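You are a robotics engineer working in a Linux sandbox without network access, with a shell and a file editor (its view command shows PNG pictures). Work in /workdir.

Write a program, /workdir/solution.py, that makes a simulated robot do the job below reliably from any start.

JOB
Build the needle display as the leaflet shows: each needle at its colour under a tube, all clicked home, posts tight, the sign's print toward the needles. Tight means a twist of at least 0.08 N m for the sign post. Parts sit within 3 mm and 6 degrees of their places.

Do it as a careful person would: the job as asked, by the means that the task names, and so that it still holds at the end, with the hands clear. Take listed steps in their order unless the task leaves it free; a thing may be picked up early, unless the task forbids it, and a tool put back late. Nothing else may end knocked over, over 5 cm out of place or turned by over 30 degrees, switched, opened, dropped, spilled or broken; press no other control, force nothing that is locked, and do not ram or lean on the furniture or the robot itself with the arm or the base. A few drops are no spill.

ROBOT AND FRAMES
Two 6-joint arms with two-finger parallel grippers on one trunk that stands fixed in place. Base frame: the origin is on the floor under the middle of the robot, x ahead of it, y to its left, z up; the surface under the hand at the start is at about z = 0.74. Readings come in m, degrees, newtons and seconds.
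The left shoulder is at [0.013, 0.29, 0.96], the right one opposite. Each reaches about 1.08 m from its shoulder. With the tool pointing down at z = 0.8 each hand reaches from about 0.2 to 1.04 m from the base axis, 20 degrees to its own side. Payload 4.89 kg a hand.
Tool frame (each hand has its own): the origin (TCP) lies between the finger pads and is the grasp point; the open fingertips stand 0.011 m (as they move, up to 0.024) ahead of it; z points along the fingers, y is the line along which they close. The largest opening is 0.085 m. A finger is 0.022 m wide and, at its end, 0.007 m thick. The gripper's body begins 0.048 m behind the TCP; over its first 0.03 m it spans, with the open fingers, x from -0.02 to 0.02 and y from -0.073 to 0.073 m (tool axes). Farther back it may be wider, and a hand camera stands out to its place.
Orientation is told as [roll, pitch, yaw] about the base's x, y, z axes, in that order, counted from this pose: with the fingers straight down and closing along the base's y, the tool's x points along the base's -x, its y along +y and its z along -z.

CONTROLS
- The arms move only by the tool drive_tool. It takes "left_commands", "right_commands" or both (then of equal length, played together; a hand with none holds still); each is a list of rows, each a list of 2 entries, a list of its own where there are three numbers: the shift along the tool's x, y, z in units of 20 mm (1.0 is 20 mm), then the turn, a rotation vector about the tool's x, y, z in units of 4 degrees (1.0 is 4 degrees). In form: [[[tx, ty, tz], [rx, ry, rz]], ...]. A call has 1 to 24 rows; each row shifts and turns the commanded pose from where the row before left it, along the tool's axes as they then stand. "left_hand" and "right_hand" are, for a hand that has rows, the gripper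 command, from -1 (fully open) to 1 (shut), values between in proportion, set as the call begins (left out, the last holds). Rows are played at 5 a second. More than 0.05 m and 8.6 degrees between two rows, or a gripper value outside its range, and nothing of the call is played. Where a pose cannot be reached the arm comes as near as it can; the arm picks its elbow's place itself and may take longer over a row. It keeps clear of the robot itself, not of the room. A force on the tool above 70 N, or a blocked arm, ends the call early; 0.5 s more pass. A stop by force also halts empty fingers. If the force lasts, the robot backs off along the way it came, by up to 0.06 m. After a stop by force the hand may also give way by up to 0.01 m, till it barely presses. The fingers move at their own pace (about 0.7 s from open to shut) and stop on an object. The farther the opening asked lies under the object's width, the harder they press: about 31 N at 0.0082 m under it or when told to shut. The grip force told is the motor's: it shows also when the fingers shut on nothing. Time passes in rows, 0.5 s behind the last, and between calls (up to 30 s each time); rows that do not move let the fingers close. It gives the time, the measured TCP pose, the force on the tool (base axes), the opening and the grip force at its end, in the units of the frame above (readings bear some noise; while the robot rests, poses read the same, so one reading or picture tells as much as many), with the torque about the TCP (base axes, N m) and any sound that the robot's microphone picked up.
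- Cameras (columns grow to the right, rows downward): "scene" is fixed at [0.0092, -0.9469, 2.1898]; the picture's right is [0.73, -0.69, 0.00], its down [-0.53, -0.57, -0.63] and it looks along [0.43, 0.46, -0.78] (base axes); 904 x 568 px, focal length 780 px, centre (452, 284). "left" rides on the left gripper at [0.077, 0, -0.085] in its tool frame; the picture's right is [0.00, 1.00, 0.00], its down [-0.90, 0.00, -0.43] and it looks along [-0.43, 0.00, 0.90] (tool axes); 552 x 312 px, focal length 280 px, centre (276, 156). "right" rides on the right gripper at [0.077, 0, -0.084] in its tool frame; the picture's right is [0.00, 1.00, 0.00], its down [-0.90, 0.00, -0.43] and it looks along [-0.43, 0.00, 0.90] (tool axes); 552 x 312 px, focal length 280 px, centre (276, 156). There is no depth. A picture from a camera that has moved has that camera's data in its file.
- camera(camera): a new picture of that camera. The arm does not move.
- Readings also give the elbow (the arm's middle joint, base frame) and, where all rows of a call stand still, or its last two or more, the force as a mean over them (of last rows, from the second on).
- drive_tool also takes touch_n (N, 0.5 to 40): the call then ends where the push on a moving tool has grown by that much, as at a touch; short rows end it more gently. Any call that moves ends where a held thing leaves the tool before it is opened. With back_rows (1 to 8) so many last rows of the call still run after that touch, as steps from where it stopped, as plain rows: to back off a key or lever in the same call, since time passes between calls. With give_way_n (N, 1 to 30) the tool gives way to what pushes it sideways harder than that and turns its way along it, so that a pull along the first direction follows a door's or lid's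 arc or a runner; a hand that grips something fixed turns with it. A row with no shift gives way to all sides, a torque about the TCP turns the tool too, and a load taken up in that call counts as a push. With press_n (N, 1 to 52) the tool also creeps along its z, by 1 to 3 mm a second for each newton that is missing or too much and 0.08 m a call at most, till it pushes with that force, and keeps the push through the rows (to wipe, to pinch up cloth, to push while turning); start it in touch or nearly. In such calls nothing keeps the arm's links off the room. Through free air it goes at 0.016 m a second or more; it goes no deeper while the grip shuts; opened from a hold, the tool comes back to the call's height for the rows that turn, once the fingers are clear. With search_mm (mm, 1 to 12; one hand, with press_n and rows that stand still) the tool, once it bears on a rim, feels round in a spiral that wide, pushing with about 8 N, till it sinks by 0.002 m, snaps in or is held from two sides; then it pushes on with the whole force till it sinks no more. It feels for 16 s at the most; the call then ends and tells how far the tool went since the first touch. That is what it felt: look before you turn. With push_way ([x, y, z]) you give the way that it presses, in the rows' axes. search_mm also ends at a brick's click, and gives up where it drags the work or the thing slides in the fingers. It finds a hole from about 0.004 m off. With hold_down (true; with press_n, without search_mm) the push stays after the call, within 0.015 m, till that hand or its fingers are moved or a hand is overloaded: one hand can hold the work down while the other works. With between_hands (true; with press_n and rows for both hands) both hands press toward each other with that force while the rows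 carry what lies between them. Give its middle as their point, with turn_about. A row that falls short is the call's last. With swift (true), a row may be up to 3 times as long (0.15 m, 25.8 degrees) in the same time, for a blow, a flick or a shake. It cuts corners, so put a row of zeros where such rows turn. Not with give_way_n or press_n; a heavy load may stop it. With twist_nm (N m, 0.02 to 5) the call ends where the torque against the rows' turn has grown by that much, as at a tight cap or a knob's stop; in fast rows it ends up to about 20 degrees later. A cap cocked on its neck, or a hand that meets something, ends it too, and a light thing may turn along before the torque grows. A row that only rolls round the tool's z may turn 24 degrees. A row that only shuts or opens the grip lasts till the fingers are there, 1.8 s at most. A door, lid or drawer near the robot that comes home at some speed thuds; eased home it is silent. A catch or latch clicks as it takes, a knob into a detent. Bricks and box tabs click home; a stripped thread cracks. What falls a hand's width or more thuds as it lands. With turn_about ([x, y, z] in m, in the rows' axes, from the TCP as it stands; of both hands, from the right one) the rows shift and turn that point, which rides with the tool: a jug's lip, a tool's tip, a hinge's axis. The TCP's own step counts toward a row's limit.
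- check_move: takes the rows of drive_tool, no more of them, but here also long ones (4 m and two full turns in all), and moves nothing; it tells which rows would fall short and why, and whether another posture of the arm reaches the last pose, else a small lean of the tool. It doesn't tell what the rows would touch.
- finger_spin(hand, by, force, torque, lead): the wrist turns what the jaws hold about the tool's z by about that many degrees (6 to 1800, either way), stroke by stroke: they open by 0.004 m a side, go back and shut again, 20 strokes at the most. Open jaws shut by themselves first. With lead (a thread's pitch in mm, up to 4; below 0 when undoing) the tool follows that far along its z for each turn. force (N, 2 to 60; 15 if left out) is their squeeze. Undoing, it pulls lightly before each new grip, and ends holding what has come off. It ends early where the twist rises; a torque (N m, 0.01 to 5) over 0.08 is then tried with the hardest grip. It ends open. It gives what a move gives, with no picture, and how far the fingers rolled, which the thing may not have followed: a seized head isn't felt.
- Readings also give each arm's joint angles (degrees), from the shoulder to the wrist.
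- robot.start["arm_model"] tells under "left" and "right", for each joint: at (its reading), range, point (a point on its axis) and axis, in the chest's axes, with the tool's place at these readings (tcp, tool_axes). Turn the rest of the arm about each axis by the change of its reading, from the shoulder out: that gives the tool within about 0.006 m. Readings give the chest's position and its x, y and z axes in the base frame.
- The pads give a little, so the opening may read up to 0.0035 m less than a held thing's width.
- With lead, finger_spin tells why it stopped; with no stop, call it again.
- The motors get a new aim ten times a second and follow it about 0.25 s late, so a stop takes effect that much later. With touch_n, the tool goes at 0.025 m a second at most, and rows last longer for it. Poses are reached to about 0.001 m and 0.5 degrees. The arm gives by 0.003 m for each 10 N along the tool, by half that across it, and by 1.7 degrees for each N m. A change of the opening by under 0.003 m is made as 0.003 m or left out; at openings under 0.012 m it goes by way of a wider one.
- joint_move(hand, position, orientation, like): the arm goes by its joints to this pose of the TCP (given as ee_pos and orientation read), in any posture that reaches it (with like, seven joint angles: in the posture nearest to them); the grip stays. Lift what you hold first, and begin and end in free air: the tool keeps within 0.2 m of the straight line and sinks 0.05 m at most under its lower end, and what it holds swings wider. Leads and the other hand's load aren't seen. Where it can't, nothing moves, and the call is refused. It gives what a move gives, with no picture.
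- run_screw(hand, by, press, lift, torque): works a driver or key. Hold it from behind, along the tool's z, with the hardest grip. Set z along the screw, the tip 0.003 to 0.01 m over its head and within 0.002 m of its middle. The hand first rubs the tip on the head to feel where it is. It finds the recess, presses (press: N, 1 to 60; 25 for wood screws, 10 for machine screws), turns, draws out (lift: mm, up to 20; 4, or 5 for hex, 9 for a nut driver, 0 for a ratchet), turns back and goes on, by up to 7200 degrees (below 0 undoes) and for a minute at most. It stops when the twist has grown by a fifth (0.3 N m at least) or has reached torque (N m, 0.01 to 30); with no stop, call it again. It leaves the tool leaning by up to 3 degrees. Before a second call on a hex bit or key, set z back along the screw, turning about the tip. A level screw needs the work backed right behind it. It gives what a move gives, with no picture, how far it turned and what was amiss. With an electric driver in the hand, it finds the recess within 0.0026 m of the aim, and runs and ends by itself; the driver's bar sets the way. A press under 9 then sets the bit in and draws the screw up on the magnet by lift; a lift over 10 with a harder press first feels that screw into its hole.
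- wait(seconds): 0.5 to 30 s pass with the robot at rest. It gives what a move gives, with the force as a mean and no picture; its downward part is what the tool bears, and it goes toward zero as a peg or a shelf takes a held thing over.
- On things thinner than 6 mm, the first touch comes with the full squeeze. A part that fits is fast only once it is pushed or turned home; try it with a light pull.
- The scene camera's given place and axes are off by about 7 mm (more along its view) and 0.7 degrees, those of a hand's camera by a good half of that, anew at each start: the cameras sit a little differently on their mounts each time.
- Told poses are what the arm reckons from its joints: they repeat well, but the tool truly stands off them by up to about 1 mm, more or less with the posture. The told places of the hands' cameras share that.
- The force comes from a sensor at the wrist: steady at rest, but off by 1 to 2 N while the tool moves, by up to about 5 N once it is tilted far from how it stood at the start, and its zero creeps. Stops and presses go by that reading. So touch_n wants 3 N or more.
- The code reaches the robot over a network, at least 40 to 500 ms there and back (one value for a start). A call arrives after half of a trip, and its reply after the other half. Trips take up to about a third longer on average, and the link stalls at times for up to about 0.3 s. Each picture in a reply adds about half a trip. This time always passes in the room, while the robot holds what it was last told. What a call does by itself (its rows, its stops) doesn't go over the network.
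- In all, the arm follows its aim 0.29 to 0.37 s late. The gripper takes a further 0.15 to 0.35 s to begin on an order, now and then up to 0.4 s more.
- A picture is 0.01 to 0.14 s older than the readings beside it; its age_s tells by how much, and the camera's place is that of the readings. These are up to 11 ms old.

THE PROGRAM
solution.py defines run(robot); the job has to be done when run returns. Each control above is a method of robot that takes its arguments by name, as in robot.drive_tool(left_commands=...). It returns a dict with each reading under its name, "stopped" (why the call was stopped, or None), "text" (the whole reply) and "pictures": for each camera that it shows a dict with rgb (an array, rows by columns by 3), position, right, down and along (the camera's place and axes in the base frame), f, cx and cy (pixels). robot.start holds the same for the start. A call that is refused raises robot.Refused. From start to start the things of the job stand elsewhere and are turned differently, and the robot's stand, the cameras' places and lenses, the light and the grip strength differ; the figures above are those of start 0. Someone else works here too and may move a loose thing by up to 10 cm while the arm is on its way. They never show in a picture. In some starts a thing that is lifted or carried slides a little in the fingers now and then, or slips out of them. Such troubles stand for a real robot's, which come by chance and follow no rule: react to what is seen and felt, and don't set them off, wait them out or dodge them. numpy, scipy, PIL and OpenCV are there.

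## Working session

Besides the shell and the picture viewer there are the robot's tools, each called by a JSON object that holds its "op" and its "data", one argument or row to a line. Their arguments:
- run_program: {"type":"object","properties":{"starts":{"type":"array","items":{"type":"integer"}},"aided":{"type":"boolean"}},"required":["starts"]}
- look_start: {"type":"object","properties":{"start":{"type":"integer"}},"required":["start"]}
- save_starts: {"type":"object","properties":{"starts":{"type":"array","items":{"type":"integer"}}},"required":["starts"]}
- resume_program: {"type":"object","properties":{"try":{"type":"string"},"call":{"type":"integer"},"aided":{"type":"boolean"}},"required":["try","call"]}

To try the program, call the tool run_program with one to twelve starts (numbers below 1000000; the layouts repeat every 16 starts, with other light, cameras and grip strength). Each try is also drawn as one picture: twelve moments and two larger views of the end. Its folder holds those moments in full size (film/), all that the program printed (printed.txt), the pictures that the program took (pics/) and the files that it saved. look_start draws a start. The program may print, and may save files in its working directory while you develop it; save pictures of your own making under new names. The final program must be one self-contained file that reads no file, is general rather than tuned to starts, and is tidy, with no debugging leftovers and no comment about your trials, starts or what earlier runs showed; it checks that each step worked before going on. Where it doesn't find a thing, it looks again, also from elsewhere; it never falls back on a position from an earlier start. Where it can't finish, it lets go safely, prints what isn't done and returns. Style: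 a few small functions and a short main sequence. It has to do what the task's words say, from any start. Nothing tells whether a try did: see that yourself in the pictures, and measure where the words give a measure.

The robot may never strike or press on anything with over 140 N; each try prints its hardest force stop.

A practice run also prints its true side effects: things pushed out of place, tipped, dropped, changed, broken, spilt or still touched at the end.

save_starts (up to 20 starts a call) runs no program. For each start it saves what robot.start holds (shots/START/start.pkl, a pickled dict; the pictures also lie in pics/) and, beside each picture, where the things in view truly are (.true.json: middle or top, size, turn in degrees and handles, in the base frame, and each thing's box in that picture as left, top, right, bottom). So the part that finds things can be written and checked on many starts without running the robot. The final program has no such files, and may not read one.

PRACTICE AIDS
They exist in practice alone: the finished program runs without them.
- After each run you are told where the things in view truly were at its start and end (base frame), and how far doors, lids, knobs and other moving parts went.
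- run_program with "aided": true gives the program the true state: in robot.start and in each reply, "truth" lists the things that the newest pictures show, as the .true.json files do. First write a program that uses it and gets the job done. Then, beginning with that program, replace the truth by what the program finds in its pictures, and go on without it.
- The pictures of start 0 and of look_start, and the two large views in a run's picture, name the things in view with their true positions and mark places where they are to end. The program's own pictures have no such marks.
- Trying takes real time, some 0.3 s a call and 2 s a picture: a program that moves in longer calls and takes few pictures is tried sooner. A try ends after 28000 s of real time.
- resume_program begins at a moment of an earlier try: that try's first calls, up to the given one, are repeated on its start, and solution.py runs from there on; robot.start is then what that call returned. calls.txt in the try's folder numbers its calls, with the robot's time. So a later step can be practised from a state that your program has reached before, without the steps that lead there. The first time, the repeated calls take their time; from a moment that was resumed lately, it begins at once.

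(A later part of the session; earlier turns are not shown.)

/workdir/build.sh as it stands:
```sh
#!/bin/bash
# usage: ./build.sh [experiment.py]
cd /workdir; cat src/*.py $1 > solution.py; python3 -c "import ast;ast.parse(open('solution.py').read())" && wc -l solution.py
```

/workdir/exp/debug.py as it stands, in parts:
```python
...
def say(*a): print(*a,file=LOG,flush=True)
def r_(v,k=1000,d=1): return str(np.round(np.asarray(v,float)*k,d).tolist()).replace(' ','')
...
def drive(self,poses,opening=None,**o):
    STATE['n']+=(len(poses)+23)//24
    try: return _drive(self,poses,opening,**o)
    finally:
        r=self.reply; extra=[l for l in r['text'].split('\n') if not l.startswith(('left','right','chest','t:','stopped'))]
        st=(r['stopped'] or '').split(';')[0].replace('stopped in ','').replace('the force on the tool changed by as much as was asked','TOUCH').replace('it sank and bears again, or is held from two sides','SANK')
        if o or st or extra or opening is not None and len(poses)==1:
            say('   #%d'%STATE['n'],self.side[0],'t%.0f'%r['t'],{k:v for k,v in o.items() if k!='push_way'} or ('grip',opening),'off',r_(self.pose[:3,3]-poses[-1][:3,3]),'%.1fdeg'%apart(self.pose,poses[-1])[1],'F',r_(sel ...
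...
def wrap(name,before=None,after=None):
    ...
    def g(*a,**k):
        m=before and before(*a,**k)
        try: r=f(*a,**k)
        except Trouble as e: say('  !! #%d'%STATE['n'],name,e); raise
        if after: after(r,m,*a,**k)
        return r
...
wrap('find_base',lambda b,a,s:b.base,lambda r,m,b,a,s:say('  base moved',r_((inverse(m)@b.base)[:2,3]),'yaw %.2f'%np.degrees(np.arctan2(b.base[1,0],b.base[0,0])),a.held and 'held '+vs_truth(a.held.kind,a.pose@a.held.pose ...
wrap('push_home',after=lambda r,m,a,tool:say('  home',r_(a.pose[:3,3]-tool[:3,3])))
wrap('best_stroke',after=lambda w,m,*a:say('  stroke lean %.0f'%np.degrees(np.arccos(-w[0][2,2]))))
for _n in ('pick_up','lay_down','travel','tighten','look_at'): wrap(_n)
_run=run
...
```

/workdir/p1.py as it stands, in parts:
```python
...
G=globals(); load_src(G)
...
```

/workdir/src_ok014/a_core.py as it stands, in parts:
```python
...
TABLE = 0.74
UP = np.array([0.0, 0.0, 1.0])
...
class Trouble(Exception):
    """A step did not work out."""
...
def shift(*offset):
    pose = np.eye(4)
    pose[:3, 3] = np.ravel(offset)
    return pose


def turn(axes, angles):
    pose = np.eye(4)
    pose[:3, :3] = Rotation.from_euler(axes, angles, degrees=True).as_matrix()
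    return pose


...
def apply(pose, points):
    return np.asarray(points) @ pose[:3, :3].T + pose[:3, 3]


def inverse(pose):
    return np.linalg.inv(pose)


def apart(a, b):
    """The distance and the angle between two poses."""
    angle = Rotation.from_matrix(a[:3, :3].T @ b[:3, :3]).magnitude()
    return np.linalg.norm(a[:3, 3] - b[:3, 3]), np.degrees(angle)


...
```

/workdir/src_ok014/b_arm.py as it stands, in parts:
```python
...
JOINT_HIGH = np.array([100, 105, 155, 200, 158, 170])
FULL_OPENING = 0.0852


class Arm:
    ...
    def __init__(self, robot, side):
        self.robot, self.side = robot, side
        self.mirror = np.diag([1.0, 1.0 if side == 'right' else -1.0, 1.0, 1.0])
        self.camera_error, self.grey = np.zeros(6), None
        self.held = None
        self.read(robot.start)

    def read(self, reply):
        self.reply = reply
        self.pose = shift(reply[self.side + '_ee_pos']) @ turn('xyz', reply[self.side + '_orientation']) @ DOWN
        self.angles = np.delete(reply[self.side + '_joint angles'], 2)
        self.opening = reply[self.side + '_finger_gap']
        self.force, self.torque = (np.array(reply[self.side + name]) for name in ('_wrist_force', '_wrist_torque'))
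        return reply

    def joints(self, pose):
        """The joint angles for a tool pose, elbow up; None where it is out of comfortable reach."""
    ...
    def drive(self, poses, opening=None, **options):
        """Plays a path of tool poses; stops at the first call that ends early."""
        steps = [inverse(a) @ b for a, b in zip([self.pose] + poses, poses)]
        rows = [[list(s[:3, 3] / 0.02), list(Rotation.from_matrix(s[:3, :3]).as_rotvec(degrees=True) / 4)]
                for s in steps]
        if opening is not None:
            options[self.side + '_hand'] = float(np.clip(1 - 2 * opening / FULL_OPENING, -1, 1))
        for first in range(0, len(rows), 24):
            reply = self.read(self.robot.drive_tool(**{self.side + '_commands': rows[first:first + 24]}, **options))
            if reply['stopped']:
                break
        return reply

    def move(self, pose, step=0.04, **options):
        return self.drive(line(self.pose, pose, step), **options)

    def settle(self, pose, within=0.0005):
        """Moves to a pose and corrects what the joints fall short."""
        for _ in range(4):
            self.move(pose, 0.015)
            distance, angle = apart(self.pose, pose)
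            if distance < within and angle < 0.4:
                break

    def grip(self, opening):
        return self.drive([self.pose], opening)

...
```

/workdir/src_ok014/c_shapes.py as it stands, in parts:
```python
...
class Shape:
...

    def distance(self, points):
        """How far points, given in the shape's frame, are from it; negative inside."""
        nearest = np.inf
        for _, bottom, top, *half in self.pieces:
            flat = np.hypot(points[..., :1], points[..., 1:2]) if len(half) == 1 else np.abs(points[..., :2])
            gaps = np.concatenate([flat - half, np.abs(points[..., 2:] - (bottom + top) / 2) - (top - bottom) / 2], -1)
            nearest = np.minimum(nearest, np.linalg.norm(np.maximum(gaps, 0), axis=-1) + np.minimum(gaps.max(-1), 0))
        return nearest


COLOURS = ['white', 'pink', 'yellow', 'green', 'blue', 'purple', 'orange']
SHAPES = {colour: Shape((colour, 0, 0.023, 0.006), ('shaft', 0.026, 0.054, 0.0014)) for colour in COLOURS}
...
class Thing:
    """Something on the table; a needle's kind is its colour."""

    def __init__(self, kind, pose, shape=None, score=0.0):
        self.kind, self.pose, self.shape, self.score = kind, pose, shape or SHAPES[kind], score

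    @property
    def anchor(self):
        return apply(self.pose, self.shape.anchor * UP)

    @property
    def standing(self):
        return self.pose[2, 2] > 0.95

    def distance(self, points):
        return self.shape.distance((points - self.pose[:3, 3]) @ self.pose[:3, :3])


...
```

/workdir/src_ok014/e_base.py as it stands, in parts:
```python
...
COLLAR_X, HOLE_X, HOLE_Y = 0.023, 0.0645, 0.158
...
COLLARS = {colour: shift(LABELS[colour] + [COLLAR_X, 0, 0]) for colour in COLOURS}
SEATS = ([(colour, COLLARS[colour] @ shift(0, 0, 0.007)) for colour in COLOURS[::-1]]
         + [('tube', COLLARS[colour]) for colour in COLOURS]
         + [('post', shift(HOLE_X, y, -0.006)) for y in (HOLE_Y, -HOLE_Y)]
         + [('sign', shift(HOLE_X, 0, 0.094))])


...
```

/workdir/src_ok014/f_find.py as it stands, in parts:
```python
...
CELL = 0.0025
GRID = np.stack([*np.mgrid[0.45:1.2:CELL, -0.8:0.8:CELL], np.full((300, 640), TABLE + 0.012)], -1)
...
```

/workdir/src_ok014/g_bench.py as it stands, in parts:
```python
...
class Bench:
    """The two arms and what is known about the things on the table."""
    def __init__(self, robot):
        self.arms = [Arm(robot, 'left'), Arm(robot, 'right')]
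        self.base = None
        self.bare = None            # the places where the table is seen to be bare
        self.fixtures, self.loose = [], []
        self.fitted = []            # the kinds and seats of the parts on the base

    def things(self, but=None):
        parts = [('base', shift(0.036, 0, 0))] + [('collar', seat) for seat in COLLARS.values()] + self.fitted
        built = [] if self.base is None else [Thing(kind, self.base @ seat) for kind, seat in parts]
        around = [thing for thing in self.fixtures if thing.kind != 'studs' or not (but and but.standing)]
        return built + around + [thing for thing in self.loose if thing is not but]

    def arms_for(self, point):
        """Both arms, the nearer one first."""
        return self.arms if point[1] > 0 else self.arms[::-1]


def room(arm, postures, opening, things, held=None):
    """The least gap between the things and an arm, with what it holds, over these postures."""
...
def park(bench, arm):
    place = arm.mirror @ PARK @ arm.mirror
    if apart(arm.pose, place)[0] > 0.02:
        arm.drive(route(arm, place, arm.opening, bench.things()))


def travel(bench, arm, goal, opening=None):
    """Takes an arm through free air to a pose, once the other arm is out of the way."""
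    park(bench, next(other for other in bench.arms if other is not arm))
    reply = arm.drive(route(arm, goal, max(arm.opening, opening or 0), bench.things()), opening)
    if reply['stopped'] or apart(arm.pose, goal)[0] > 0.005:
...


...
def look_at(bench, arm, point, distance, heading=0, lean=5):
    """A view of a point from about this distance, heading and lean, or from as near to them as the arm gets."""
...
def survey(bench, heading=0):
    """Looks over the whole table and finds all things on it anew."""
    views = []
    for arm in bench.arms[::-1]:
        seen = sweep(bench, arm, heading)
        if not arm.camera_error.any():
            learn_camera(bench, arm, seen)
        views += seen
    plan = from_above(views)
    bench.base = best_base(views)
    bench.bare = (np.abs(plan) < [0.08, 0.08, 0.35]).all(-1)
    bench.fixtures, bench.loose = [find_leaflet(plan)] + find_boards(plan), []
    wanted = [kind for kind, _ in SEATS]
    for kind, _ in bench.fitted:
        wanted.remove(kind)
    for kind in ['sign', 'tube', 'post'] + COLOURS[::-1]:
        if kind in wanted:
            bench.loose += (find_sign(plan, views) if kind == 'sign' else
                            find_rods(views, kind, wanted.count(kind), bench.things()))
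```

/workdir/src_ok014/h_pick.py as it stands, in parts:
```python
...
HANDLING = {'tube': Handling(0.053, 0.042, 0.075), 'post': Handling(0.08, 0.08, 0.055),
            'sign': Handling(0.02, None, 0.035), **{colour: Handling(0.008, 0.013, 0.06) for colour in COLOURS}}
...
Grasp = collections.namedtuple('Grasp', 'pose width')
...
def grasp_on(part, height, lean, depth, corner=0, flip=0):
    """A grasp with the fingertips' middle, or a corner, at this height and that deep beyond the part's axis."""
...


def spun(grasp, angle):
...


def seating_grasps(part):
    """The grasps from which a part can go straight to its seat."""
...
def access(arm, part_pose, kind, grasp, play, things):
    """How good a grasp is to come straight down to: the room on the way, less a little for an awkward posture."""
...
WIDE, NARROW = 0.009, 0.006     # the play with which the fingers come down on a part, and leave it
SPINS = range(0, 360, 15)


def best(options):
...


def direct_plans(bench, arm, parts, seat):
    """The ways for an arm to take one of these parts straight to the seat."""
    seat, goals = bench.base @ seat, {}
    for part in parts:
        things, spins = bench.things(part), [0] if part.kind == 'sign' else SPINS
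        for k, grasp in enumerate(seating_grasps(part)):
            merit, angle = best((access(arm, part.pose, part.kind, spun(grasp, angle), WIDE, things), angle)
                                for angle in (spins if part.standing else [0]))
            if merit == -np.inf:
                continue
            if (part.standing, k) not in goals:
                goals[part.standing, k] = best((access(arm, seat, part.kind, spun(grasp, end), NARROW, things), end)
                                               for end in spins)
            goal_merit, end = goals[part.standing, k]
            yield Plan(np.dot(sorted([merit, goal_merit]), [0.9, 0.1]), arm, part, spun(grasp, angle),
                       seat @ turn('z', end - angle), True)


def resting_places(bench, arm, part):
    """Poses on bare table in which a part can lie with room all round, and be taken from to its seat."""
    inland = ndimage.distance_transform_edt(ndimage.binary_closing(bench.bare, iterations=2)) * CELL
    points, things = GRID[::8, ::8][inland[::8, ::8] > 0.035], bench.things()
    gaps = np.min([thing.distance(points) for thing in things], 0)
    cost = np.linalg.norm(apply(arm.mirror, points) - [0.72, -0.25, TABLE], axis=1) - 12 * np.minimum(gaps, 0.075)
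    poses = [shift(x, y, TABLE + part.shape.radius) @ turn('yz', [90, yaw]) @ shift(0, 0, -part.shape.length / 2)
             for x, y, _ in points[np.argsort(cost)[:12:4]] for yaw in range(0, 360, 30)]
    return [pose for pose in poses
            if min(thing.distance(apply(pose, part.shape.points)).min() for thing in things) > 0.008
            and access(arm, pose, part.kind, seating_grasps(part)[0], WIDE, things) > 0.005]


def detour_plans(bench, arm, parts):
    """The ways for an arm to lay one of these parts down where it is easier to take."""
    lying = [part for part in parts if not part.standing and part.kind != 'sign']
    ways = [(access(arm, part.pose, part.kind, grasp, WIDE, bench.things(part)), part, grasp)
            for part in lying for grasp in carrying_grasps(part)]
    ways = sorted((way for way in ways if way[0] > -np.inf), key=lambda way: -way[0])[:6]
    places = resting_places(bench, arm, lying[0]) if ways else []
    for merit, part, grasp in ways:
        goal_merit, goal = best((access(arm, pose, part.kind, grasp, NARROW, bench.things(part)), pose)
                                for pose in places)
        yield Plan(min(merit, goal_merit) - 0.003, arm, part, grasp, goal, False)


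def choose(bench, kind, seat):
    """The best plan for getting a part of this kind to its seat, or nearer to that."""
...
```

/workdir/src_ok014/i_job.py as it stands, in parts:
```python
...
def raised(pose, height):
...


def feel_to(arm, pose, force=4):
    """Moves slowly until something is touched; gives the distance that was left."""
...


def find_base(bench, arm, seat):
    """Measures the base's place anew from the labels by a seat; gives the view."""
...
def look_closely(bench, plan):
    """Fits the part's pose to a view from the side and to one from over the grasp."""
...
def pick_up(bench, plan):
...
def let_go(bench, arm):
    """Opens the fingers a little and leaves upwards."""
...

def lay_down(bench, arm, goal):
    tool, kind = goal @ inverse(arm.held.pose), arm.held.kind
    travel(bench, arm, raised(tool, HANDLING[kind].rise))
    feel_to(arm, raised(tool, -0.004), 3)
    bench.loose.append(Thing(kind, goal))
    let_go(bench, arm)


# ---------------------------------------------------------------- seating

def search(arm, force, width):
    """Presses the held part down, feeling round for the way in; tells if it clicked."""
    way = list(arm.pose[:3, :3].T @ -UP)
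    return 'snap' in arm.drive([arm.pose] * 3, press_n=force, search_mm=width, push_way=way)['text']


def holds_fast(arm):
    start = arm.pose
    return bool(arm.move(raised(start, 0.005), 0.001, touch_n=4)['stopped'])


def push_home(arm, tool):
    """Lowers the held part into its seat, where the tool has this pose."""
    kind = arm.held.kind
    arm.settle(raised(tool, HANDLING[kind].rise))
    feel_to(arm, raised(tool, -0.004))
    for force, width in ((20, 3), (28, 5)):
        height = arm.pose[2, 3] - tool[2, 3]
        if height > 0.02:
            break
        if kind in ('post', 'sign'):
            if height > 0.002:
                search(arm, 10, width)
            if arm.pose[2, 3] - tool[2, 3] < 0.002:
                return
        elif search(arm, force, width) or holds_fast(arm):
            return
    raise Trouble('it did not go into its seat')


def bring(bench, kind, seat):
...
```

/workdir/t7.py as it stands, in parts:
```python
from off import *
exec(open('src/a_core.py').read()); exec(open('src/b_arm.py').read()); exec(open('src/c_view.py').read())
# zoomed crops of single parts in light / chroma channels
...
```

```bash
cd /workdir && ls runs | tail -5 && grep -v "('grip'" runs/014_start31/log.txt | cut -c1-190 | grep -v "close\|base moved" | head -110
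```

```text
013_start27
013_start29
013_start30
013_start31
014_start31
#53 survey si73 tu63 tu61 tu61 tu59 tu59 tu57 tu53 po47 po44 or50 pu35 bl26 gr40 ye46 pi41 wh37 [812.6,-49.7]
#53 orange y=-126 left seat from [817.0,328.0,764.0] stand lean 25 w 12 merit 7.0
   #61 l t140 {'touch_n': 4} off [0.2,0.4,-0.2] 0.3deg F [0.0,-0.8,0.3] T [0.06,0.04,0.04] gap 20.8 
   #70 l t155 {'touch_n': 4} off [-0.2,0.3,9.5] 0.4deg F [0.5,-0.3,-0.3] T [0.01,0.09,-0.01] gap 12.8 row 13: TOUCH
   #71 l t162 {'press_n': 20, 'search_mm': 3} off [-1.0,1.1,-6.6] 1.8deg F [1.8,-0.2,-0.2] T [-0.02,0.08,0.01] gap 12.8 row 3: SANK the left went: [-0.001, 0.0009, -0.0018] heard: snap
  home [-1.2,1.4,-1.1]
#73 purple y=-84 left seat from [760.0,307.0,764.0] stand lean 15 w 12 merit 7.2
   #79 l t180 {'touch_n': 4} off [0.1,-0.2,0.3] 0.2deg F [-0.1,-1.1,0.3] T [0.15,-0.02,0.04] gap 21.6 
   #89 l t196 {'touch_n': 4} off [0.3,0.3,5.1] 0.4deg F [0.5,0.4,1.7] T [0.04,0.09,0.01] gap 12.4 row 13: TOUCH
   #90 l t203 {'press_n': 20, 'search_mm': 3} off [-0.3,0.7,-2.3] 1.7deg F [1.4,-1.0,0.6] T [0.05,0.05,-0.04] gap 12.4 row 3: SANK the left went: [-0.0004, 0.0008, -0.0018] heard: snap
  home [-0.0,1.0,-1.2]
#92 blue y=-42 left seat from [757.0,217.0,764.0] stand lean 15 w 12 merit 7.3
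   #100 l t222 {'touch_n': 4} off [-0.1,-0.2,-0.4] 0.3deg F [0.1,-0.7,0.3] T [0.09,0.06,0.03] gap 21.2 
   #107 l t236 {'touch_n': 4} off [0.1,-0.0,5.0] 0.2deg F [0.9,-0.7,0.8] T [0.09,0.04,0.02] gap 12.8 row 13: TOUCH
   #108 l t243 {'press_n': 20, 'search_mm': 3} off [1.3,-0.1,-3.6] 1.3deg F [0.3,-0.6,1.4] T [0.07,0.02,0.03] gap 12.8 row 3: SANK the left went: [0.0014, -0.0006, -0.0036] heard: snap
  home [1.4,-0.1,-2.6]
#110 green y=0 left seat from [760.0,350.0,764.0] stand lean 15 w 12 merit 7.4
   #119 l t264 {'touch_n': 4} off [-0.0,0.9,0.3] 0.3deg F [0.0,-0.6,0.4] T [0.09,0.02,0.02] gap 22.0 
   #126 l t278 {'touch_n': 4} off [0.0,0.9,5.0] 0.4deg F [0.2,-0.8,1.3] T [0.08,0.06,0.02] gap 12.8 row 13: TOUCH
   #127 l t284 {'press_n': 20, 'search_mm': 3} off [-1.3,-0.3,-1.5] 2.2deg F [0.8,-1.1,0.7] T [0.02,0.04,0.02] gap 12.8 row 3: SANK the left went: [-0.0012, -0.0002, -0.0014] heard: snap
  home [-1.3,0.6,-0.5]
#129 yellow y=42 left seat from [814.0,238.0,764.0] stand lean 15 w 12 merit 7.4
   #135 l t301 {'touch_n': 4} off [0.0,0.1,0.5] 0.2deg F [0.0,-0.6,0.5] T [0.08,0.05,0.03] gap 22.0 
   #142 l t313 {'touch_n': 4} off [0.0,0.2,8.8] 0.4deg F [0.4,-0.6,0.0] T [0.08,0.08,0.02] gap 12.8 row 13: TOUCH
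   #143 l t322 {'press_n': 20, 'search_mm': 3} off [0.8,0.2,-4.6] 1.5deg F [-0.2,-0.2,1.8] T [0.11,-0.03,0.02] gap 12.8 row 3: SANK the left went: [0.001, 0.0004, -0.0009] heard: snap
  home [0.8,0.4,0.2]
#145 pink y=84 left seat from [758.0,261.0,764.0] stand lean 15 w 12 merit 7.5
   #151 l t340 {'touch_n': 4} off [0.3,-0.3,-0.6] 0.4deg F [0.2,-0.9,0.6] T [0.12,0.08,0.03] gap 21.6 
   #158 l t353 {'touch_n': 4} off [0.5,0.4,9.4] 0.1deg F [0.3,-1.0,-0.1] T [0.13,0.06,0.02] gap 12.8 row 13: TOUCH
   #159 l t360 {'press_n': 20, 'search_mm': 3} off [-2.0,-0.5,-6.4] 2.9deg F [0.1,0.0,1.2] T [0.05,0.04,0.03] gap 12.8 row 3: SANK the left went: [-0.0018, -0.0004, -0.0018] heard: snap
  home [-1.5,-0.1,-1.0]
#161 white y=126 left seat from [815.0,282.0,764.0] stand lean 15 w 12 merit 7.5
   #169 l t380 {'touch_n': 4} off [-0.1,-0.6,0.4] 0.2deg F [0.1,-0.9,0.8] T [0.09,0.06,0.03] gap 22.0 
   #179 l t395 {'touch_n': 4} off [-0.3,0.1,4.4] 0.4deg F [0.3,-0.5,1.3] T [0.05,0.06,0.02] gap 12.8 row 13: TOUCH
   #180 l t402 {'press_n': 20, 'search_mm': 3} off [-1.8,0.3,-2.9] 1.9deg F [0.2,-0.9,1.4] T [0.05,0.05,0.0] gap 12.4 row 3: SANK the left went: [-0.002, 0.0003, -0.0026] heard: snap
  home [-2.1,0.4,-2.5]
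#182 tube y=126 right seat from [787.0,-319.0,822.0] stand lean 15 w 24 merit 7.3
   #193 r t432 {'touch_n': 4} off [-0.6,-0.9,-0.2] 0.2deg F [0.3,-0.3,0.2] T [0.03,0.02,0.01] gap 33.2 
   #203 r t449 {'touch_n': 4} off [-0.5,0.7,10.0] 0.4deg F [-0.9,-0.2,-0.6] T [0.06,-0.16,0.03] gap 24.0 row 16: TOUCH
   #204 r t452 {'press_n': 20, 'search_mm': 3} off [-0.3,-1.8,-6.9] 0.6deg F [-1.8,-2.6,2.2] T [0.05,-0.08,-0.01] gap 24.0 row 3: SANK the right went: [-0.0004, -0.0016, -0.0064] heard: snap
  home [-0.8,-1.1,-0.9]
#206 tube y=84 right seat from [788.0,-364.0,822.0] stand lean 15 w 24 merit 7.2
   #215 r t477 {'touch_n': 4} off [0.1,-0.1,0.6] 0.2deg F [-0.4,-0.3,0.6] T [0.06,-0.06,0.06] gap 33.2 
   #222 r t492 {'touch_n': 4} off [-0.1,0.3,4.6] 0.4deg F [-0.9,0.2,1.7] T [-0.01,-0.13,-0.01] gap 24.8 row 16: TOUCH
   #223 r t509 {'press_n': 20, 'search_mm': 3} off [1.4,0.3,-1.1] 1.4deg F [-3.2,2.1,7.9] T [0.04,0.08,-0.01] gap 24.8  the right went: [0.0015, 0.0004, -0.0009]
   #224 r t511 {'touch_n': 4} off [0.1,-0.2,-4.8] 1.3deg F [-3.5,2.0,1.8] T [-0.05,-0.01,-0.02] gap 24.8 
   #225 r t529 {'press_n': 28, 'search_mm': 5} off [-1.6,-0.8,-8.1] 2.8deg F [0.2,1.1,1.2] T [0.03,0.03,-0.03] gap 24.0 row 3: SANK the right went: [-0.0015, -0.0006, -0.0079] heard: snap
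  home [-0.2,-0.4,-8.4]
#227 tube y=42 right seat from [817.0,-456.0,764.0] lie lean 52 w 24 merit 6.8
   #236 r t550 {'touch_n': 4} off [0.3,-0.6,0.6] 0.5deg F [-1.0,-0.1,0.1] T [-0.08,-0.13,-0.05] gap 33.2 
   #246 r t570 {'touch_n': 4} off [-0.5,-0.0,4.6] 0.6deg F [-1.7,0.2,1.3] T [-0.11,-0.16,-0.21] gap 24.0 row 16: TOUCH
   #247 r t577 {'press_n': 20, 'search_mm': 3} off [0.2,-0.8,-3.0] 2.5deg F [-1.8,-0.4,2.3] T [0.1,0.16,-0.25] gap 24.4 row 3: SANK the right went: [0.0004, -0.0005, -0.0026] heard: snap
  home [-0.3,-0.8,-2.4]
#249 tube y=0 right seat from [651.0,-389.0,752.0] lie lean 52 w 24 merit 6.7
   #255 r t595 {'touch_n': 4} off [-0.3,0.6,0.8] 0.2deg F [1.4,-1.6,-0.4] T [0.1,0.16,-0.16] gap 33.6 
   #265 r t616 {'touch_n': 4} off [0.3,-0.4,6.2] 0.2deg F [-2.7,0.2,1.7] T [-0.1,-0.16,-0.23] gap 24.8 row 16: TOUCH
   #266 r t633 {'press_n': 20, 'search_mm': 3} off [1.7,1.0,-1.4] 2.9deg F [-13.0,6.4,9.7] T [0.4,0.29,-0.07] gap 24.4  the right went: [0.0015, 0.0013, -0.0013]
   #267 r t634 {'touch_n': 4} off [-0.2,0.2,-4.5] 0.4deg F [-3.3,-0.3,2.2] T [-0.01,-0.14,-0.22] gap 24.4 row 3: TOUCH
  home [1.8,0.8,1.3]
#269 tube y=-42 right seat from [635.0,-336.0,752.0] lie lean 38 w 24 merit 7.0
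   #275 r t653 {'touch_n': 4} off [0.0,0.4,-0.6] 0.1deg F [1.5,-2.1,-0.8] T [0.01,0.15,-0.33] gap 33.6 
   #285 r t672 {'touch_n': 4} off [0.4,-0.9,5.6] 0.4deg F [-1.1,-0.2,2.6] T [-0.01,-0.05,-0.02] gap 24.8 row 16: TOUCH
   #286 r t682 {'press_n': 20, 'search_mm': 3} off [-1.6,0.2,-2.6] 2.6deg F [-1.6,0.1,2.5] T [-0.01,0.01,-0.16] gap 25.2 row 3: SANK the right went: [-0.0015, 0.0003, -0.0021] heard: snap
  home [-1.2,-0.7,-1.0]
#288 tube y=-84 right seat from [738.0,-177.0,752.0] lie lean 52 w 24 merit 6.3
   #294 r t697 {'touch_n': 4} off [-0.6,0.8,-0.2] 0.4deg F [0.7,-2.0,0.8] T [0.28,0.14,0.1] gap 34.0 
   #305 r t721 {'touch_n': 4} off [0.4,-0.6,5.3] 0.3deg F [-3.0,0.1,2.3] T [-0.1,-0.26,-0.3] gap 24.0 row 16: TOUCH
   #306 r t728 {'press_n': 20, 'search_mm': 3} off [-0.4,-1.1,-2.1] 3.3deg F [-0.6,0.8,0.3] T [-0.21,-0.04,-0.32] gap 24.0 row 3: SANK the right went: [-0.0003, -0.0011, -0.0022] heard: snap
  home [-0.0,-1.7,-0.8]
#308 tube y=-126 right seat from [673.0,-494.0,752.0] lie lean 52 w 24 merit 6.0
   #318 r t754 {'touch_n': 4} off [0.3,-0.9,-0.2] 0.3deg F [-0.9,-0.6,0.9] T [0.08,0.0,0.08] gap 33.2 
   #326 r t774 {'touch_n': 4} off [-0.4,-0.2,4.8] 0.4deg F [-0.4,0.2,2.3] T [0.02,-0.09,-0.07] gap 24.8 row 16: TOUCH
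   #327 r t783 {'press_n': 20, 'search_mm': 3} off [2.9,0.3,-1.7] 1.0deg F [-2.4,-0.1,2.1] T [-0.03,-0.09,-0.15] gap 24.8 row 3: SANK the right went: [0.0026, 0.0002, -0.0014] heard: snap
  home [2.5,0.1,-0.9]
#329 post y=158 right seat from [976.0,-311.0,802.0] stand lean 25 w 16 merit 7.3
   #337 r t802 {'touch_n': 4} off [0.4,0.3,0.1] 0.1deg F [0.1,-0.5,0.7] T [0.12,0.07,0.06] gap 24.8 
   #347 r t819 {'touch_n': 4} off [0.7,-0.8,4.0] 0.2deg F [-3.1,-2.8,2.1] T [-0.04,-0.06,-0.02] gap 15.6 row 12: TOUCH
  home [0.7,-0.8,-0.0]
  stroke lean 0
   #356 l t846 {'touch_n': 4} off [0.0,-0.2,-0.1] 0.2deg F [-0.1,-0.8,0.2] T [0.12,-0.01,0.0] gap 24.4 
   #359 l t852 {'twist_nm': 0.15} off [0.3,0.7,-0.1] 0.2deg F [1.1,1.6,0.1] T [0.13,-0.03,0.02] gap 15.6 
   #367 l t866 {'twist_nm': 0.15} off [0.4,0.3,0.8] 0.2deg F [0.2,-0.9,2.6] T [0.19,0.01,0.02] gap 15.6 
   #372 l t878 {'twist_nm': 0.15} off [0.0,0.4,0.1] 0.2deg F [1.4,1.4,-0.2] T [0.15,-0.02,0.02] gap 15.6 
   #379 l t891 {'twist_nm': 0.15} off [0.6,-0.1,0.6] 0.3deg F [4.8,-1.6,2.4] T [0.13,0.01,0.01] gap 15.6 
   #387 l t907 {'twist_nm': 0.15} off [0.4,0.5,-0.5] 0.1deg F [-0.8,-1.0,-2.6] T [0.13,-0.08,0.01] gap 15.6 
   #395 l t922 {'twist_nm': 0.15} off [-0.1,0.5,0.2] 0.3deg F [-0.2,-0.8,-0.3] T [0.14,-0.05,0.03] gap 15.6 
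   #400 l t933 {'twist_nm': 0.15} off [-0.1,0.0,-0.2] 0.6deg F [4.2,-2.3,-0.2] T [0.08,0.02,0.02] gap 15.6 
   #405 l t945 {'twist_nm': 0.15} off [-0.2,0.3,0.4] 0.1deg F [0.2,-0.5,2.3] T [0.1,0.01,0.02] gap 15.6 
   #413 l t959 {'twist_nm': 0.15} off [0.0,0.2,-0.2] 0.2deg F [0.9,1.8,-0.3] T [0.11,-0.03,0.04] gap 15.6 
   #418 l t971 {'twist_nm': 0.15} off [0.1,0.2,-0.2] 0.2deg F [-0.2,-0.8,-2.5] T [0.12,-0.04,0.0] gap 15.6 
   #426 l t986 {'twist_nm': 0.15} off [0.0,0.6,-0.4] 0.3deg F [0.0,-0.5,0.2] T [0.11,-0.03,0.02] gap 15.6 
   #431 l t998 {'twist_nm': 0.15} off [0.1,0.3,0.4] 0.2deg F [0.3,-0.1,-0.1] T [0.14,-0.01,0.02] gap 15.6 row 15: the torque grew by the amount asked
   #438 l t1008 {'twist_nm': 0.15} off [0.0,-0.1,0.4] 117.9deg F [0.0,-0.3,-0.6] T [0.07,-0.01,-0.09] gap 15.6 row 2: the torque grew by the amount asked
#441 post y=-158 right seat from [990.0,-253.0,802.0] stand lean 15 w 16 merit 7.5
   #453 r t1040 {'touch_n': 4} off [-0.8,0.3,0.4] 0.2deg F [0.1,0.1,0.2] T [0.01,0.03,0.03] gap 24.4 
   #464 r t1060 {'touch_n': 4} off [-0.2,-0.2,8.8] 0.4deg F [0.6,0.1,0.4] T [0.02,0.01,0.0] gap 15.6 row 12: TOUCH
   #465 r t1065 {'press_n': 10, 'search_mm': 3} off [2.2,0.3,-5.3] 0.2deg F [0.2,-1.2,1.6] T [0.07,0.01,0.07] gap 15.6 row 3: SANK the right went: [0.0023, 0.0002, -0.0051]
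  home [2.0,0.1,-0.5]
  stroke lean 0
   #471 r t1076 {'touch_n': 4} off [-0.0,0.3,-0.1] 0.3deg F [0.2,-0.3,0.0] T [0.04,0.01,0.01] gap 24.4 
   #475 r t1083 {'twist_nm': 0.15} off [0.6,-2.6,0.2] 0.0deg F [1.6,-5.6,-0.3] T [-0.36,-0.15,0.02] gap 15.6 
   #483 r t1097 {'twist_nm': 0.15} off [0.6,-3.0,0.0] 0.3deg F [1.8,-6.1,-0.4] T [-0.07,-0.15,0.02] gap 16.0 
   #488 r t1109 {'twist_nm': 0.15} off [0.1,-3.0,-0.1] 0.5deg F [3.0,-5.7,-0.4] T [-0.02,0.07,0.03] gap 15.6 
   #495 r t1122 {'twist_nm': 0.15} off [0.4,-3.2,-0.1] 0.3deg F [2.4,-5.7,-0.5] T [-0.26,-0.08,0.03] gap 16.0 
   #503 r t1136 {'twist_nm': 0.15} off [0.1,-2.5,0.7] 0.5deg F [-2.2,-6.7,2.8] T [-0.24,0.14,0.02] gap 16.0 
   #509 r t1149 {'twist_nm': 0.15} off [0.5,-3.6,0.0] 0.7deg F [0.8,-5.1,-0.2] T [-0.01,0.01,0.04] gap 15.6 
   #515 r t1161 {'twist_nm': 0.15} off [-0.0,-2.9,-0.3] 0.5deg F [-1.3,-7.7,0.0] T [-0.21,0.21,0.04] gap 15.6 
   #523 r t1176 {'twist_nm': 0.15} off [0.1,-3.1,0.6] 0.6deg F [1.6,-4.5,-0.6] T [-0.26,0.08,0.02] gap 16.0 
   #528 r t1188 {'twist_nm': 0.15} off [0.1,-3.0,0.1] 0.4deg F [-2.2,-7.4,0.2] T [-0.18,0.1,0.03] gap 16.0 
   #535 r t1202 {'twist_nm': 0.15} off [0.3,-2.9,0.4] 0.4deg F [-2.5,-6.9,-0.2] T [-0.04,-0.01,0.04] gap 16.0 
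```

View /workdir/start0/pics/000_scene.png

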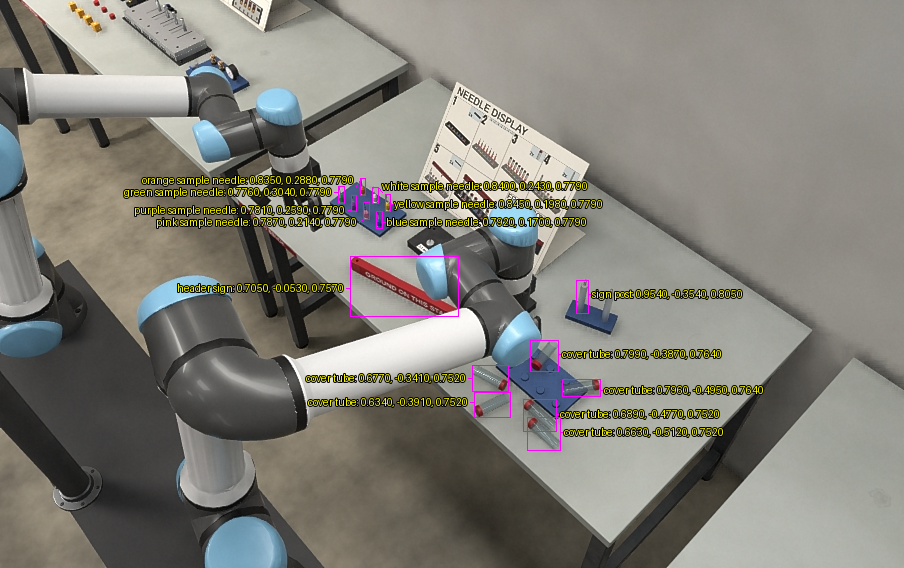

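```bash
cd /workdir && python3 - <<'EOF'
import re
def sub(path, old, new):
    s=open(path).read(); assert s.count(old)==1,(path,old,s.count(old)); open(path,'w').write(s.replace(old,new))

# ---- arm
sub('src/b_arm.py',"FULL_OPENING = 0.0852\n","FULL_OPENING = 0.0852\nYIELD = np.array([0.00015, 0.00015, 0.0003])    # how far a newton pushes the tool along each of its axes\n")
sub('src/b_arm.py',"        self.held = None\n","        self.held = None            # the part in the fingers, with its pose in the tool's frame\n        self.clicked = False\n")
sub('src/b_arm.py',"""            if reply['stopped']:
                break
        return reply
""","""            self.clicked |= 'snap' in reply['text']
            if self.held and self.opening < 0.0015:
                self.held = None
                raise Trouble('it slipped out of the fingers')
            if reply['stopped']:
                break
        return reply
""")
sub('src/b_arm.py',"""    def grip(self, opening):""","""    def give(self, force):
        \"\"\"How far the tool yields to a force on it.\"\"\"
        return self.pose[:3, :3] @ (YIELD * (force @ self.pose[:3, :3]))

    def relax(self, unloaded):
        \"\"\"Gives way until the wrist feels about what it felt in free air.\"\"\"
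        for _ in range(3):
            if np.linalg.norm(self.force - unloaded) > 4:
                self.move(shift(self.give(self.force - unloaded)) @ self.pose)

    def grip(self, opening):""")

# ---- seats
sub('src/e_base.py',"""SEATS = ([(colour, COLLARS[colour] @ shift(0, 0, 0.007)) for colour in COLOURS[::-1]]
         + [('tube', COLLARS[colour]) for colour in COLOURS]
         + [('post', shift(HOLE_X, y, -0.006)) for y in (HOLE_Y, -HOLE_Y)]
         + [('sign', shift(HOLE_X, 0, 0.094))])
""","""
# The kind and the pose on the base of each part, in the order in which they go on.
SEATS = {**{colour + ' needle': (colour, COLLARS[colour] @ shift(0, 0, 0.007)) for colour in COLOURS[::-1]},
         **{colour + ' tube': ('tube', COLLARS[colour]) for colour in COLOURS},
         'left post': ('post', shift(HOLE_X, HOLE_Y, -0.006)), 'right post': ('post', shift(HOLE_X, -HOLE_Y, -0.006)),
         'sign': ('sign', shift(HOLE_X, 0, 0.094))}
""")
sub('src/g_bench.py',"""        self.fitted = []            # the kinds and seats of the parts on the base
""","""        self.fitted, self.tight = {}, set()     # the seats that are filled, and the posts that are screwed in
""")
sub('src/g_bench.py',"""        parts = [('base', shift(0.036, 0, 0))] + [('collar', seat) for seat in COLLARS.values()] + self.fitted
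""","""        parts = [('base', shift(0.036, 0, 0)), *(('collar', seat) for seat in COLLARS.values()), *self.fitted.values()]
""")
sub('src/g_bench.py',"""    wanted = [kind for kind, _ in SEATS]
    for kind, _ in bench.fitted:
        wanted.remove(kind)
""","""    wanted = [kind for name, (kind, _) in SEATS.items() if name not in bench.fitted]
""")

# ---- resting places
sub('src/h_pick.py',"""def resting_places(bench, arm, part):
    \"\"\"Poses on bare table in which a part can lie with room all round, and be taken from to its seat.\"\"\"
    inland = ndimage.distance_transform_edt(ndimage.binary_closing(bench.bare, iterations=2)) * CELL
    points, things = GRID[::8, ::8][inland[::8, ::8] > 0.035], bench.things()
    gaps = np.min([thing.distance(points) for thing in things], 0)
    cost = np.linalg.norm(apply(arm.mirror, points) - [0.72, -0.25, TABLE], axis=1) - 12 * np.minimum(gaps, 0.075)
    poses = [shift(x, y, TABLE + part.shape.radius) @ turn('yz', [90, yaw]) @ shift(0, 0, -part.shape.length / 2)
             for x, y, _ in points[np.argsort(cost)[:12:4]] for yaw in range(0, 360, 30)]
    return [pose for pose in poses
            if min(thing.distance(apply(pose, part.shape.points)).min() for thing in things) > 0.008
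            and access(arm, pose, part.kind, seating_grasps(part)[0], WIDE, things) > 0.005]
""","""def resting_places(bench, arm, kind, standing):
    \"\"\"Poses on bare table in which a part has room all round, and can be taken from to its seat.\"\"\"
    inland = ndimage.distance_transform_edt(ndimage.binary_closing(bench.bare, iterations=2)) * CELL
    points, things, shape = GRID[::8, ::8][inland[::8, ::8] > 0.035], bench.things(), SHAPES[kind]
    gaps = np.min([thing.distance(points) for thing in things], 0)
    cost = np.linalg.norm(apply(arm.mirror, points) - [0.72, -0.25, TABLE], axis=1) - 12 * np.minimum(gaps, 0.075)
    stance = np.eye(4) if standing else shift(-shape.length / 2, 0, shape.radius) @ turn('y', 90)
    parts = [Thing(kind, shift(x, y, TABLE) @ turn('z', yaw) @ stance)
             for x, y, _ in points[np.argsort(cost)[:12:4]] for yaw in range(0, 360, 30)]
    return [part.pose for part in parts
            if min(thing.distance(apply(part.pose, shape.points)).min() for thing in things) > 0.008
            and access(arm, part.pose, kind, seating_grasps(part)[0], WIDE, things) > 0.005]
""")
sub('src/h_pick.py',"resting_places(bench, arm, lying[0]) if ways","resting_places(bench, arm, lying[0].kind, False) if ways")

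s=open('src/i_job.py').read()
s=s[:s.index("def lay_down")]+'''def lay_down(bench, arm, goal):
    tool, kind = goal @ inverse(arm.held.pose), arm.held.kind
    travel(bench, arm, raised(tool, HANDLING[kind].rise))
    feel_to(arm, raised(tool, -0.008), 3)
    bench.loose.append(Thing(kind, goal))
    let_go(bench, arm)


def put_aside(bench, arm):
    """Sets what an arm holds down on bare table, upright or lying as the grasp allows."""
    part, grasp = arm.held, Grasp(inverse(arm.held.pose), arm.opening)
    places = [pose for standing in (True, False) for pose in resting_places(bench, arm, part.kind, standing)]
    merit, goal = best((access(arm, pose, part.kind, spun(grasp, angle), NARROW, bench.things()),
                        pose @ turn('z', angle)) for pose in places for angle in part.spins)
    if merit == -np.inf:
        raise Trouble('there is no room to put it down')
    lay_down(bench, arm, goal)


# ---------------------------------------------------------------- seating

def search(arm, force, width):
    """Bears the held part down lightly and feels round for the way in."""
    arm.drive([arm.pose] * 3, press_n=force, search_mm=width, push_way=list(arm.pose[:3, :3].T @ -UP))


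def press(arm, force):
    arm.move(shift(arm.give(-force * UP)) @ raised(arm.pose, -0.004), 0.001, touch_n=force)


def holds_fast(arm):
    return bool(arm.move(raised(arm.pose, 0.008), 0.001, touch_n=7)['stopped'])


def push_home(arm, tool):
    """Lowers the held part into its seat, where the tool has this pose; tells if it got there."""
    clicks = arm.held.kind not in ('post', 'sign')
    arm.settle(raised(tool, HANDLING[arm.held.kind].rise))
    unloaded, arm.clicked = arm.force, False
    feel_to(arm, raised(tool, -0.006))

    def height():
        return arm.pose[2, 3] - tool[2, 3]

    def home():
        arm.relax(unloaded)
        return arm.clicked if clicks else height() < 0.0025

    if height() > 0.024:
        return False
    for force, width in ((20, 3), (25, 5)):
        if not home() and clicks and height() < 0.0035:
            press(arm, force)
        if not home():
            search(arm, force if clicks else 10, width)
        if not home() and clicks and height() < 0.012:
            press(arm, force)
    return home() or clicks and holds_fast(arm)


def insert(bench, arm, goal):
    """Takes the held part to a pose on the base."""
    for _ in range(2):
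        find_base(bench, arm, goal)
        tool = bench.base @ goal @ inverse(arm.held.pose)
        above = raised(tool, HANDLING[arm.held.kind].rise)
        travel(bench, arm, above)
        if push_home(arm, tool):
            return
        arm.move(above, 0.005)
    raise Trouble('it did not go into its seat')


def bring(bench, name):
    """Finds a part for a seat and puts it there."""
    for _ in range(8):
        plan = choose(bench, *SEATS[name])
        before = plan.part.pose
        look_closely(bench, plan)
        if np.any(np.greater(apart(before, plan.part.pose), (0.008, 10))):
            continue
        pick_up(bench, plan)
        if plan.seats:
            insert(bench, plan.arm, inverse(bench.base) @ plan.goal)
            bench.fitted[name] = SEATS[name]
            return let_go(bench, plan.arm)
        lay_down(bench, plan.arm, plan.goal)
    raise Trouble('it does not stay where it is seen')


# ---------------------------------------------------------------- tightening

PITCH, TWIST, POST_WIDTH = 0.001, 0.15, 0.016


def stroke(post, lean, start, sweep):
    """The tool poses of one clockwise stroke on a post."""
    grasp = grasp_on(post, 0.08, lean, 0.01 * np.sin(np.radians(lean)))
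    return [post.pose @ shift(0, 0, -PITCH * angle / 360) @ spun(grasp, start - angle).pose
            for angle in range(0, sweep + 1, 8)]


def best_stroke(bench, arm, post):
    """The most upright and longest stroke that the arm has reach and room for."""
    things = [thing for thing in bench.things() if apart(thing.pose, post.pose)[0] > 0.01]
    for lean, sweep, start in itertools.product((0, 10, 20, 30), (192, 120), range(-180, 180, 15)):
        way = stroke(post, lean, start, sweep)
        postures = [arm.joints(pose) for pose in way + [raised(way[0], HANDLING['post'].rise)]]
        if room(arm, postures, POST_WIDTH + WIDE, things) > 0.004 and np.abs(np.diff(postures[:-1], axis=0)).max() < 20:
            return way
    raise Trouble('there is no room to turn it')


def tighten(bench, name):
    """Screws a post in, stroke by stroke, until it resists from the start of a stroke too."""
    _, seat = SEATS[name]
    arm = bench.arms_for(apply(bench.base, seat[:3, 3]))[0]
    find_base(bench, arm, seat)
    way = best_stroke(bench, arm, Thing('post', bench.base @ seat))
    travel(bench, arm, raised(way[0], HANDLING['post'].rise), POST_WIDTH + WIDE)
    if feel_to(arm, way[0]) > 0.003:
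        raise Trouble('the fingers met something on their way down')
    resisted = False
    for _ in range(24):
        arm.grip(0)
        if abs(arm.opening - POST_WIDTH) > 0.003:
            raise Trouble('it is not in its hole')
        resisted, resisted_before = bool(arm.drive(way[1:], twist_nm=TWIST)['stopped']), resisted
        reached = np.argmin([apart(arm.pose, pose)[1] for pose in way])
        drift = (arm.pose - way[reached])[:3, 3] * [0.5, 0.5, 0]
        way = [shift(drift) @ pose for pose in way]
        arm.grip(POST_WIDTH + WIDE)
        if resisted and resisted_before and reached < 5:
            bench.tight.add(name)
            return arm.move(raised(arm.pose, HANDLING['post'].rise), 0.015)
        arm.drive(way[reached:0:-2] + way[:1], swift=True)
    raise Trouble('it does not get tight')


# ---------------------------------------------------------------- the job

def inspect(bench):
    """Looks the display over; seats that turn out to be empty count as not done."""
    views = [look_at(bench, arm, apply(bench.base, [0.03, y, 0.05]), 0.26, heading, 35)
             for arm, y in zip(bench.arms, (0.08, -0.08)) for heading in (-20, 20)]


def build(bench):
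    for name, (kind, _) in SEATS.items():
        if name not in bench.fitted:
            bring(bench, name)
        if kind == 'post' and name not in bench.tight:
            tighten(bench, name)
        if name in ('white needle', 'sign'):
            inspect(bench)


def free_hands(bench):
    """Leaves both hands empty and well above the table."""
    for arm in bench.arms:
        try:
            if not arm.held:
                arm.grip(min(arm.opening + NARROW, FULL_OPENING))
            arm.move(raised(arm.pose, max(0, TABLE + 0.2 - arm.pose[2, 3])), 0.015, touch_n=15)
            if arm.held:
                put_aside(bench, arm)
        except Trouble as trouble:
            print('While freeing the %s hand: %s' % (arm.side, trouble))


def run(robot):
    bench = Bench(robot)
    for heading in (0, 0, 40, -40) * 3:
        try:
            survey(bench, heading)
            build(bench)
            break
        except (Trouble, robot.Refused) as trouble:
            print('Starting over from a new look round:', trouble)
            free_hands(bench)
    for arm in bench.arms:
        park(bench, arm)
    print('Not done:', [name for name in SEATS if name not in bench.fitted])
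'''
open('src/i_job.py','w').write(s)
sub('src/c_shapes.py',"""    def distance(self, points):
        return self.shape.distance(""","""    @property
    def spins(self):
        \"\"\"The turns about its own z that make no difference to its seat.\"\"\"
        return [0] if self.kind == 'sign' else range(0, 360, 15)

    def distance(self, points):
        return self.shape.distance(""")
sub('src/h_pick.py',"SPINS = range(0, 360, 15)\n","")
sub('src/h_pick.py',"things, spins = bench.things(part), [0] if part.kind == 'sign' else SPINS","things, spins = bench.things(part), part.spins")

# ---- debug
sub('exp/debug.py',"wrap('push_home',after=lambda r,m,a,tool:say('  home',r_(a.pose[:3,3]-tool[:3,3])))","wrap('push_home',after=lambda r,m,a,tool:say('  home' if r else '  !! NOT HOME',r_(a.pose[:3,3]-tool[:3,3])))")
sub('exp/debug.py',"say('  stroke lean %.0f'%np.degrees(np.arccos(-w[0][2,2])))","say('  stroke lean %.0f rows %d'%(np.degrees(np.arccos(-w[0][2,2])),len(w)))")
sub('exp/debug.py',"('pick_up','lay_down','travel','tighten','look_at')","('pick_up','lay_down','travel','tighten','look_at','insert','put_aside','inspect','bring')")
sub('exp/debug.py',"if o or st or extra or","if o and 'swift' not in o or st or extra or")
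EOF
cat p1.py; cat par.sh
```

```text
"""offline planner test"""
from off import *
G=globals(); load_src(G)
import time,sys
def world(s):
    W,base,bare=pickle.load(open(f'view/w{s}.pkl','rb'))
    class Rb: start=pickle.load(open(f'shots/{s%16}/start.pkl','rb'))
    b=Bench(Rb); T=[Thing(k,p,Shape(*pc) if k in('board','studs') else None) for k,p,pc in W]; b.base=base; b.bare=bare
    b.fixtures=[t for t in T if t.kind in('board','studs','leaflet')]; b.loose=[t for t in T if t not in b.fixtures]
    return b
if __name__=='__main__':
  for s in map(int,sys.argv[1:]):
    b=world(s); o=[]; t0=time.time()
    for kind,seat in SEATS:
        for _ in range(3):
            try: p=choose(b,kind,seat)
            except Trouble as e: o.append('!!'+kind); break
            lean=np.degrees(np.arccos(-p.grasp.pose[2,2]))
            o.append('%s%s%s%.0f:%.0f'%(kind[:2] if kind not in COLOURS else '',p.arm.side[0].upper(),'' if p.seats else '=' if p.grasp.width>.05 else '~',lean,p.merit*1000))
            if p.seats: b.loose.remove(p.part); break
            p.part.pose=p.goal
        b.fitted.append((kind,seat))
    print(s,'%.0fs'%(time.time()-t0),' '.join(o).replace('tu',''),flush=True)
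#!/bin/bash
(python3 $1 0 17 18 20 24 25 > /tmp/a.txt 2>&1 &  python3 $1 26 27 29 30 31 > /tmp/b.txt 2>&1; wait); cat /tmp/a.txt /tmp/b.txt
```

```bash
cd /workdir && export OMP_NUM_THREADS=1 && python3 - <<'EOF'
s=open('p1.py').read()
s=s.replace("for kind,seat in SEATS:","for name,(kind,seat) in SEATS.items():").replace("        b.fitted.append((kind,seat))\n","""        b.fitted[name]=kind,seat
        if kind=='post':
            t1=time.time(); a=b.arms_for(apply(b.base,seat[:3,3]))[0]; w=best_stroke(b,a,Thing('post',b.base@seat)); o.append('[lean %.0f rows %d %.1fs]'%(np.degrees(np.arccos(-w[0][2,2])),len(w),time.time()-t1))
        if name in('blue needle','pink tube','left post','sign'):
            t1=time.time(); a=p.arm; a.held=Thing(kind,inverse(p.grasp.pose)); a.opening=p.grasp.width
            G['lay_down']=lambda b,a,g:o.append('(aside %s %.2f %.1fs)'%(g[:2,3].round(2),g[2,2],time.time()-t1))
            try: put_aside(b,a)
            except Trouble as e: o.append('(NO ROOM)')
            a.held=None
""")
open('p1.py','w').write(s)
EOF
(python3 p1.py 18 0 > /tmp/a.txt 2>&1 & python3 p1.py 24 25 > /tmp/b.txt 2>&1; wait); cat /tmp/a.txt /tmp/b.txt
```

```text
18 125s L15:7 L15:7 L15:7 (aside [0.77 0.24] 1.00 23.8s) L15:7 L15:7 L15:8 L15:8 R35:7 R38:7 (aside [ 0.63 -0.3 ] 0.00 25.0s) R52:5 R=90:4 R38:7 R52:6 R~90:1 R52:6 R~65:-4 R38:7 poR45:7 [lean 0 rows 25 0.2s] (aside [ 0.71 -0.42] 1.00 23.4s) poR15:7 [lean 10 rows 16 0.7s] siL35:7 (aside [0.69 0.26] 1.00 1.2s)
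0 159s L25:7 L25:7 L15:7 (aside [0.67 0.3 ] 1.00 25.7s) L15:7 L15:7 L15:7 L15:7 R52:7 R~115:5 R52:6 (aside [ 0.61 -0.22] 0.00 20.1s) R=90:4 R38:7 R~115:4 R52:6 R~115:4 R52:6 R=90:4 R38:7 R~90:1 R52:6 poR25:7 [lean 0 rows 25 0.2s] (aside [ 0.65 -0.26] 1.00 24.1s) poR15:7 [lean 0 rows 25 0.2s] siR10:7 (aside [ 0.69 -0.24] 1.00 0.9s)
24 119s L35:6 L25:7 L15:7 (aside [0.75 0.26] 1.00 27.5s) L15:7 L15:7 L15:7 L15:7 R15:7 R52:7 (aside [ 0.63 -0.36] 0.00 16.5s) R52:6 R52:6 R52:6 R=90:4 R38:7 R~90:4 R52:6 poR35:7 [lean 10 rows 16 0.9s] (aside [ 0.67 -0.24] 1.00 26.5s) poR15:8 [lean 0 rows 25 0.2s] siR35:7 (aside [ 0.67 -0.18] 1.00 1.6s)
25 152s L15:7 L15:7 L15:7 (aside [0.87 0.34] 1.00 24.9s) L15:7 L15:7 L15:7 L15:7 R25:7 R15:7 (aside [ 0.69 -0.42] 1.00 30.6s) R38:7 R52:7 R~90:5 R38:7 R=90:5 R38:7 R~90:4 R52:6 poR35:7 [lean 0 rows 25 0.2s] (aside [ 0.71 -0.14] 1.00 26.0s) poR15:8 [lean 0 rows 25 0.1s] siL10:7 (aside [0.71 0.1 ] 1.00 0.5s)
```

```bash
cd /workdir && python3 - <<'EOF'
def sub(path, old, new):
    s=open(path).read(); assert s.count(old)==1,(path,old,s.count(old)); open(path,'w').write(s.replace(old,new))
sub('src/i_job.py',"""    places = [pose for standing in (True, False) for pose in resting_places(bench, arm, part.kind, standing)]
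    merit, goal = best((access(arm, pose, part.kind, spun(grasp, angle), NARROW, bench.things()),
                        pose @ turn('z', angle)) for pose in places for angle in part.spins)
    if merit == -np.inf:
        raise Trouble('there is no room to put it down')
    lay_down(bench, arm, goal)
""","""    for standing in (True, False):
        for pose, angle in itertools.product(resting_places(bench, arm, part.kind, standing), part.spins):
            if access(arm, pose, part.kind, spun(grasp, angle), NARROW, bench.things()) > 0.003:
                return lay_down(bench, arm, pose @ turn('z', angle))
    raise Trouble('there is no room to put it down')
""")
EOF
./build.sh exp/debug.py
```

```text
1262 solution.py
```

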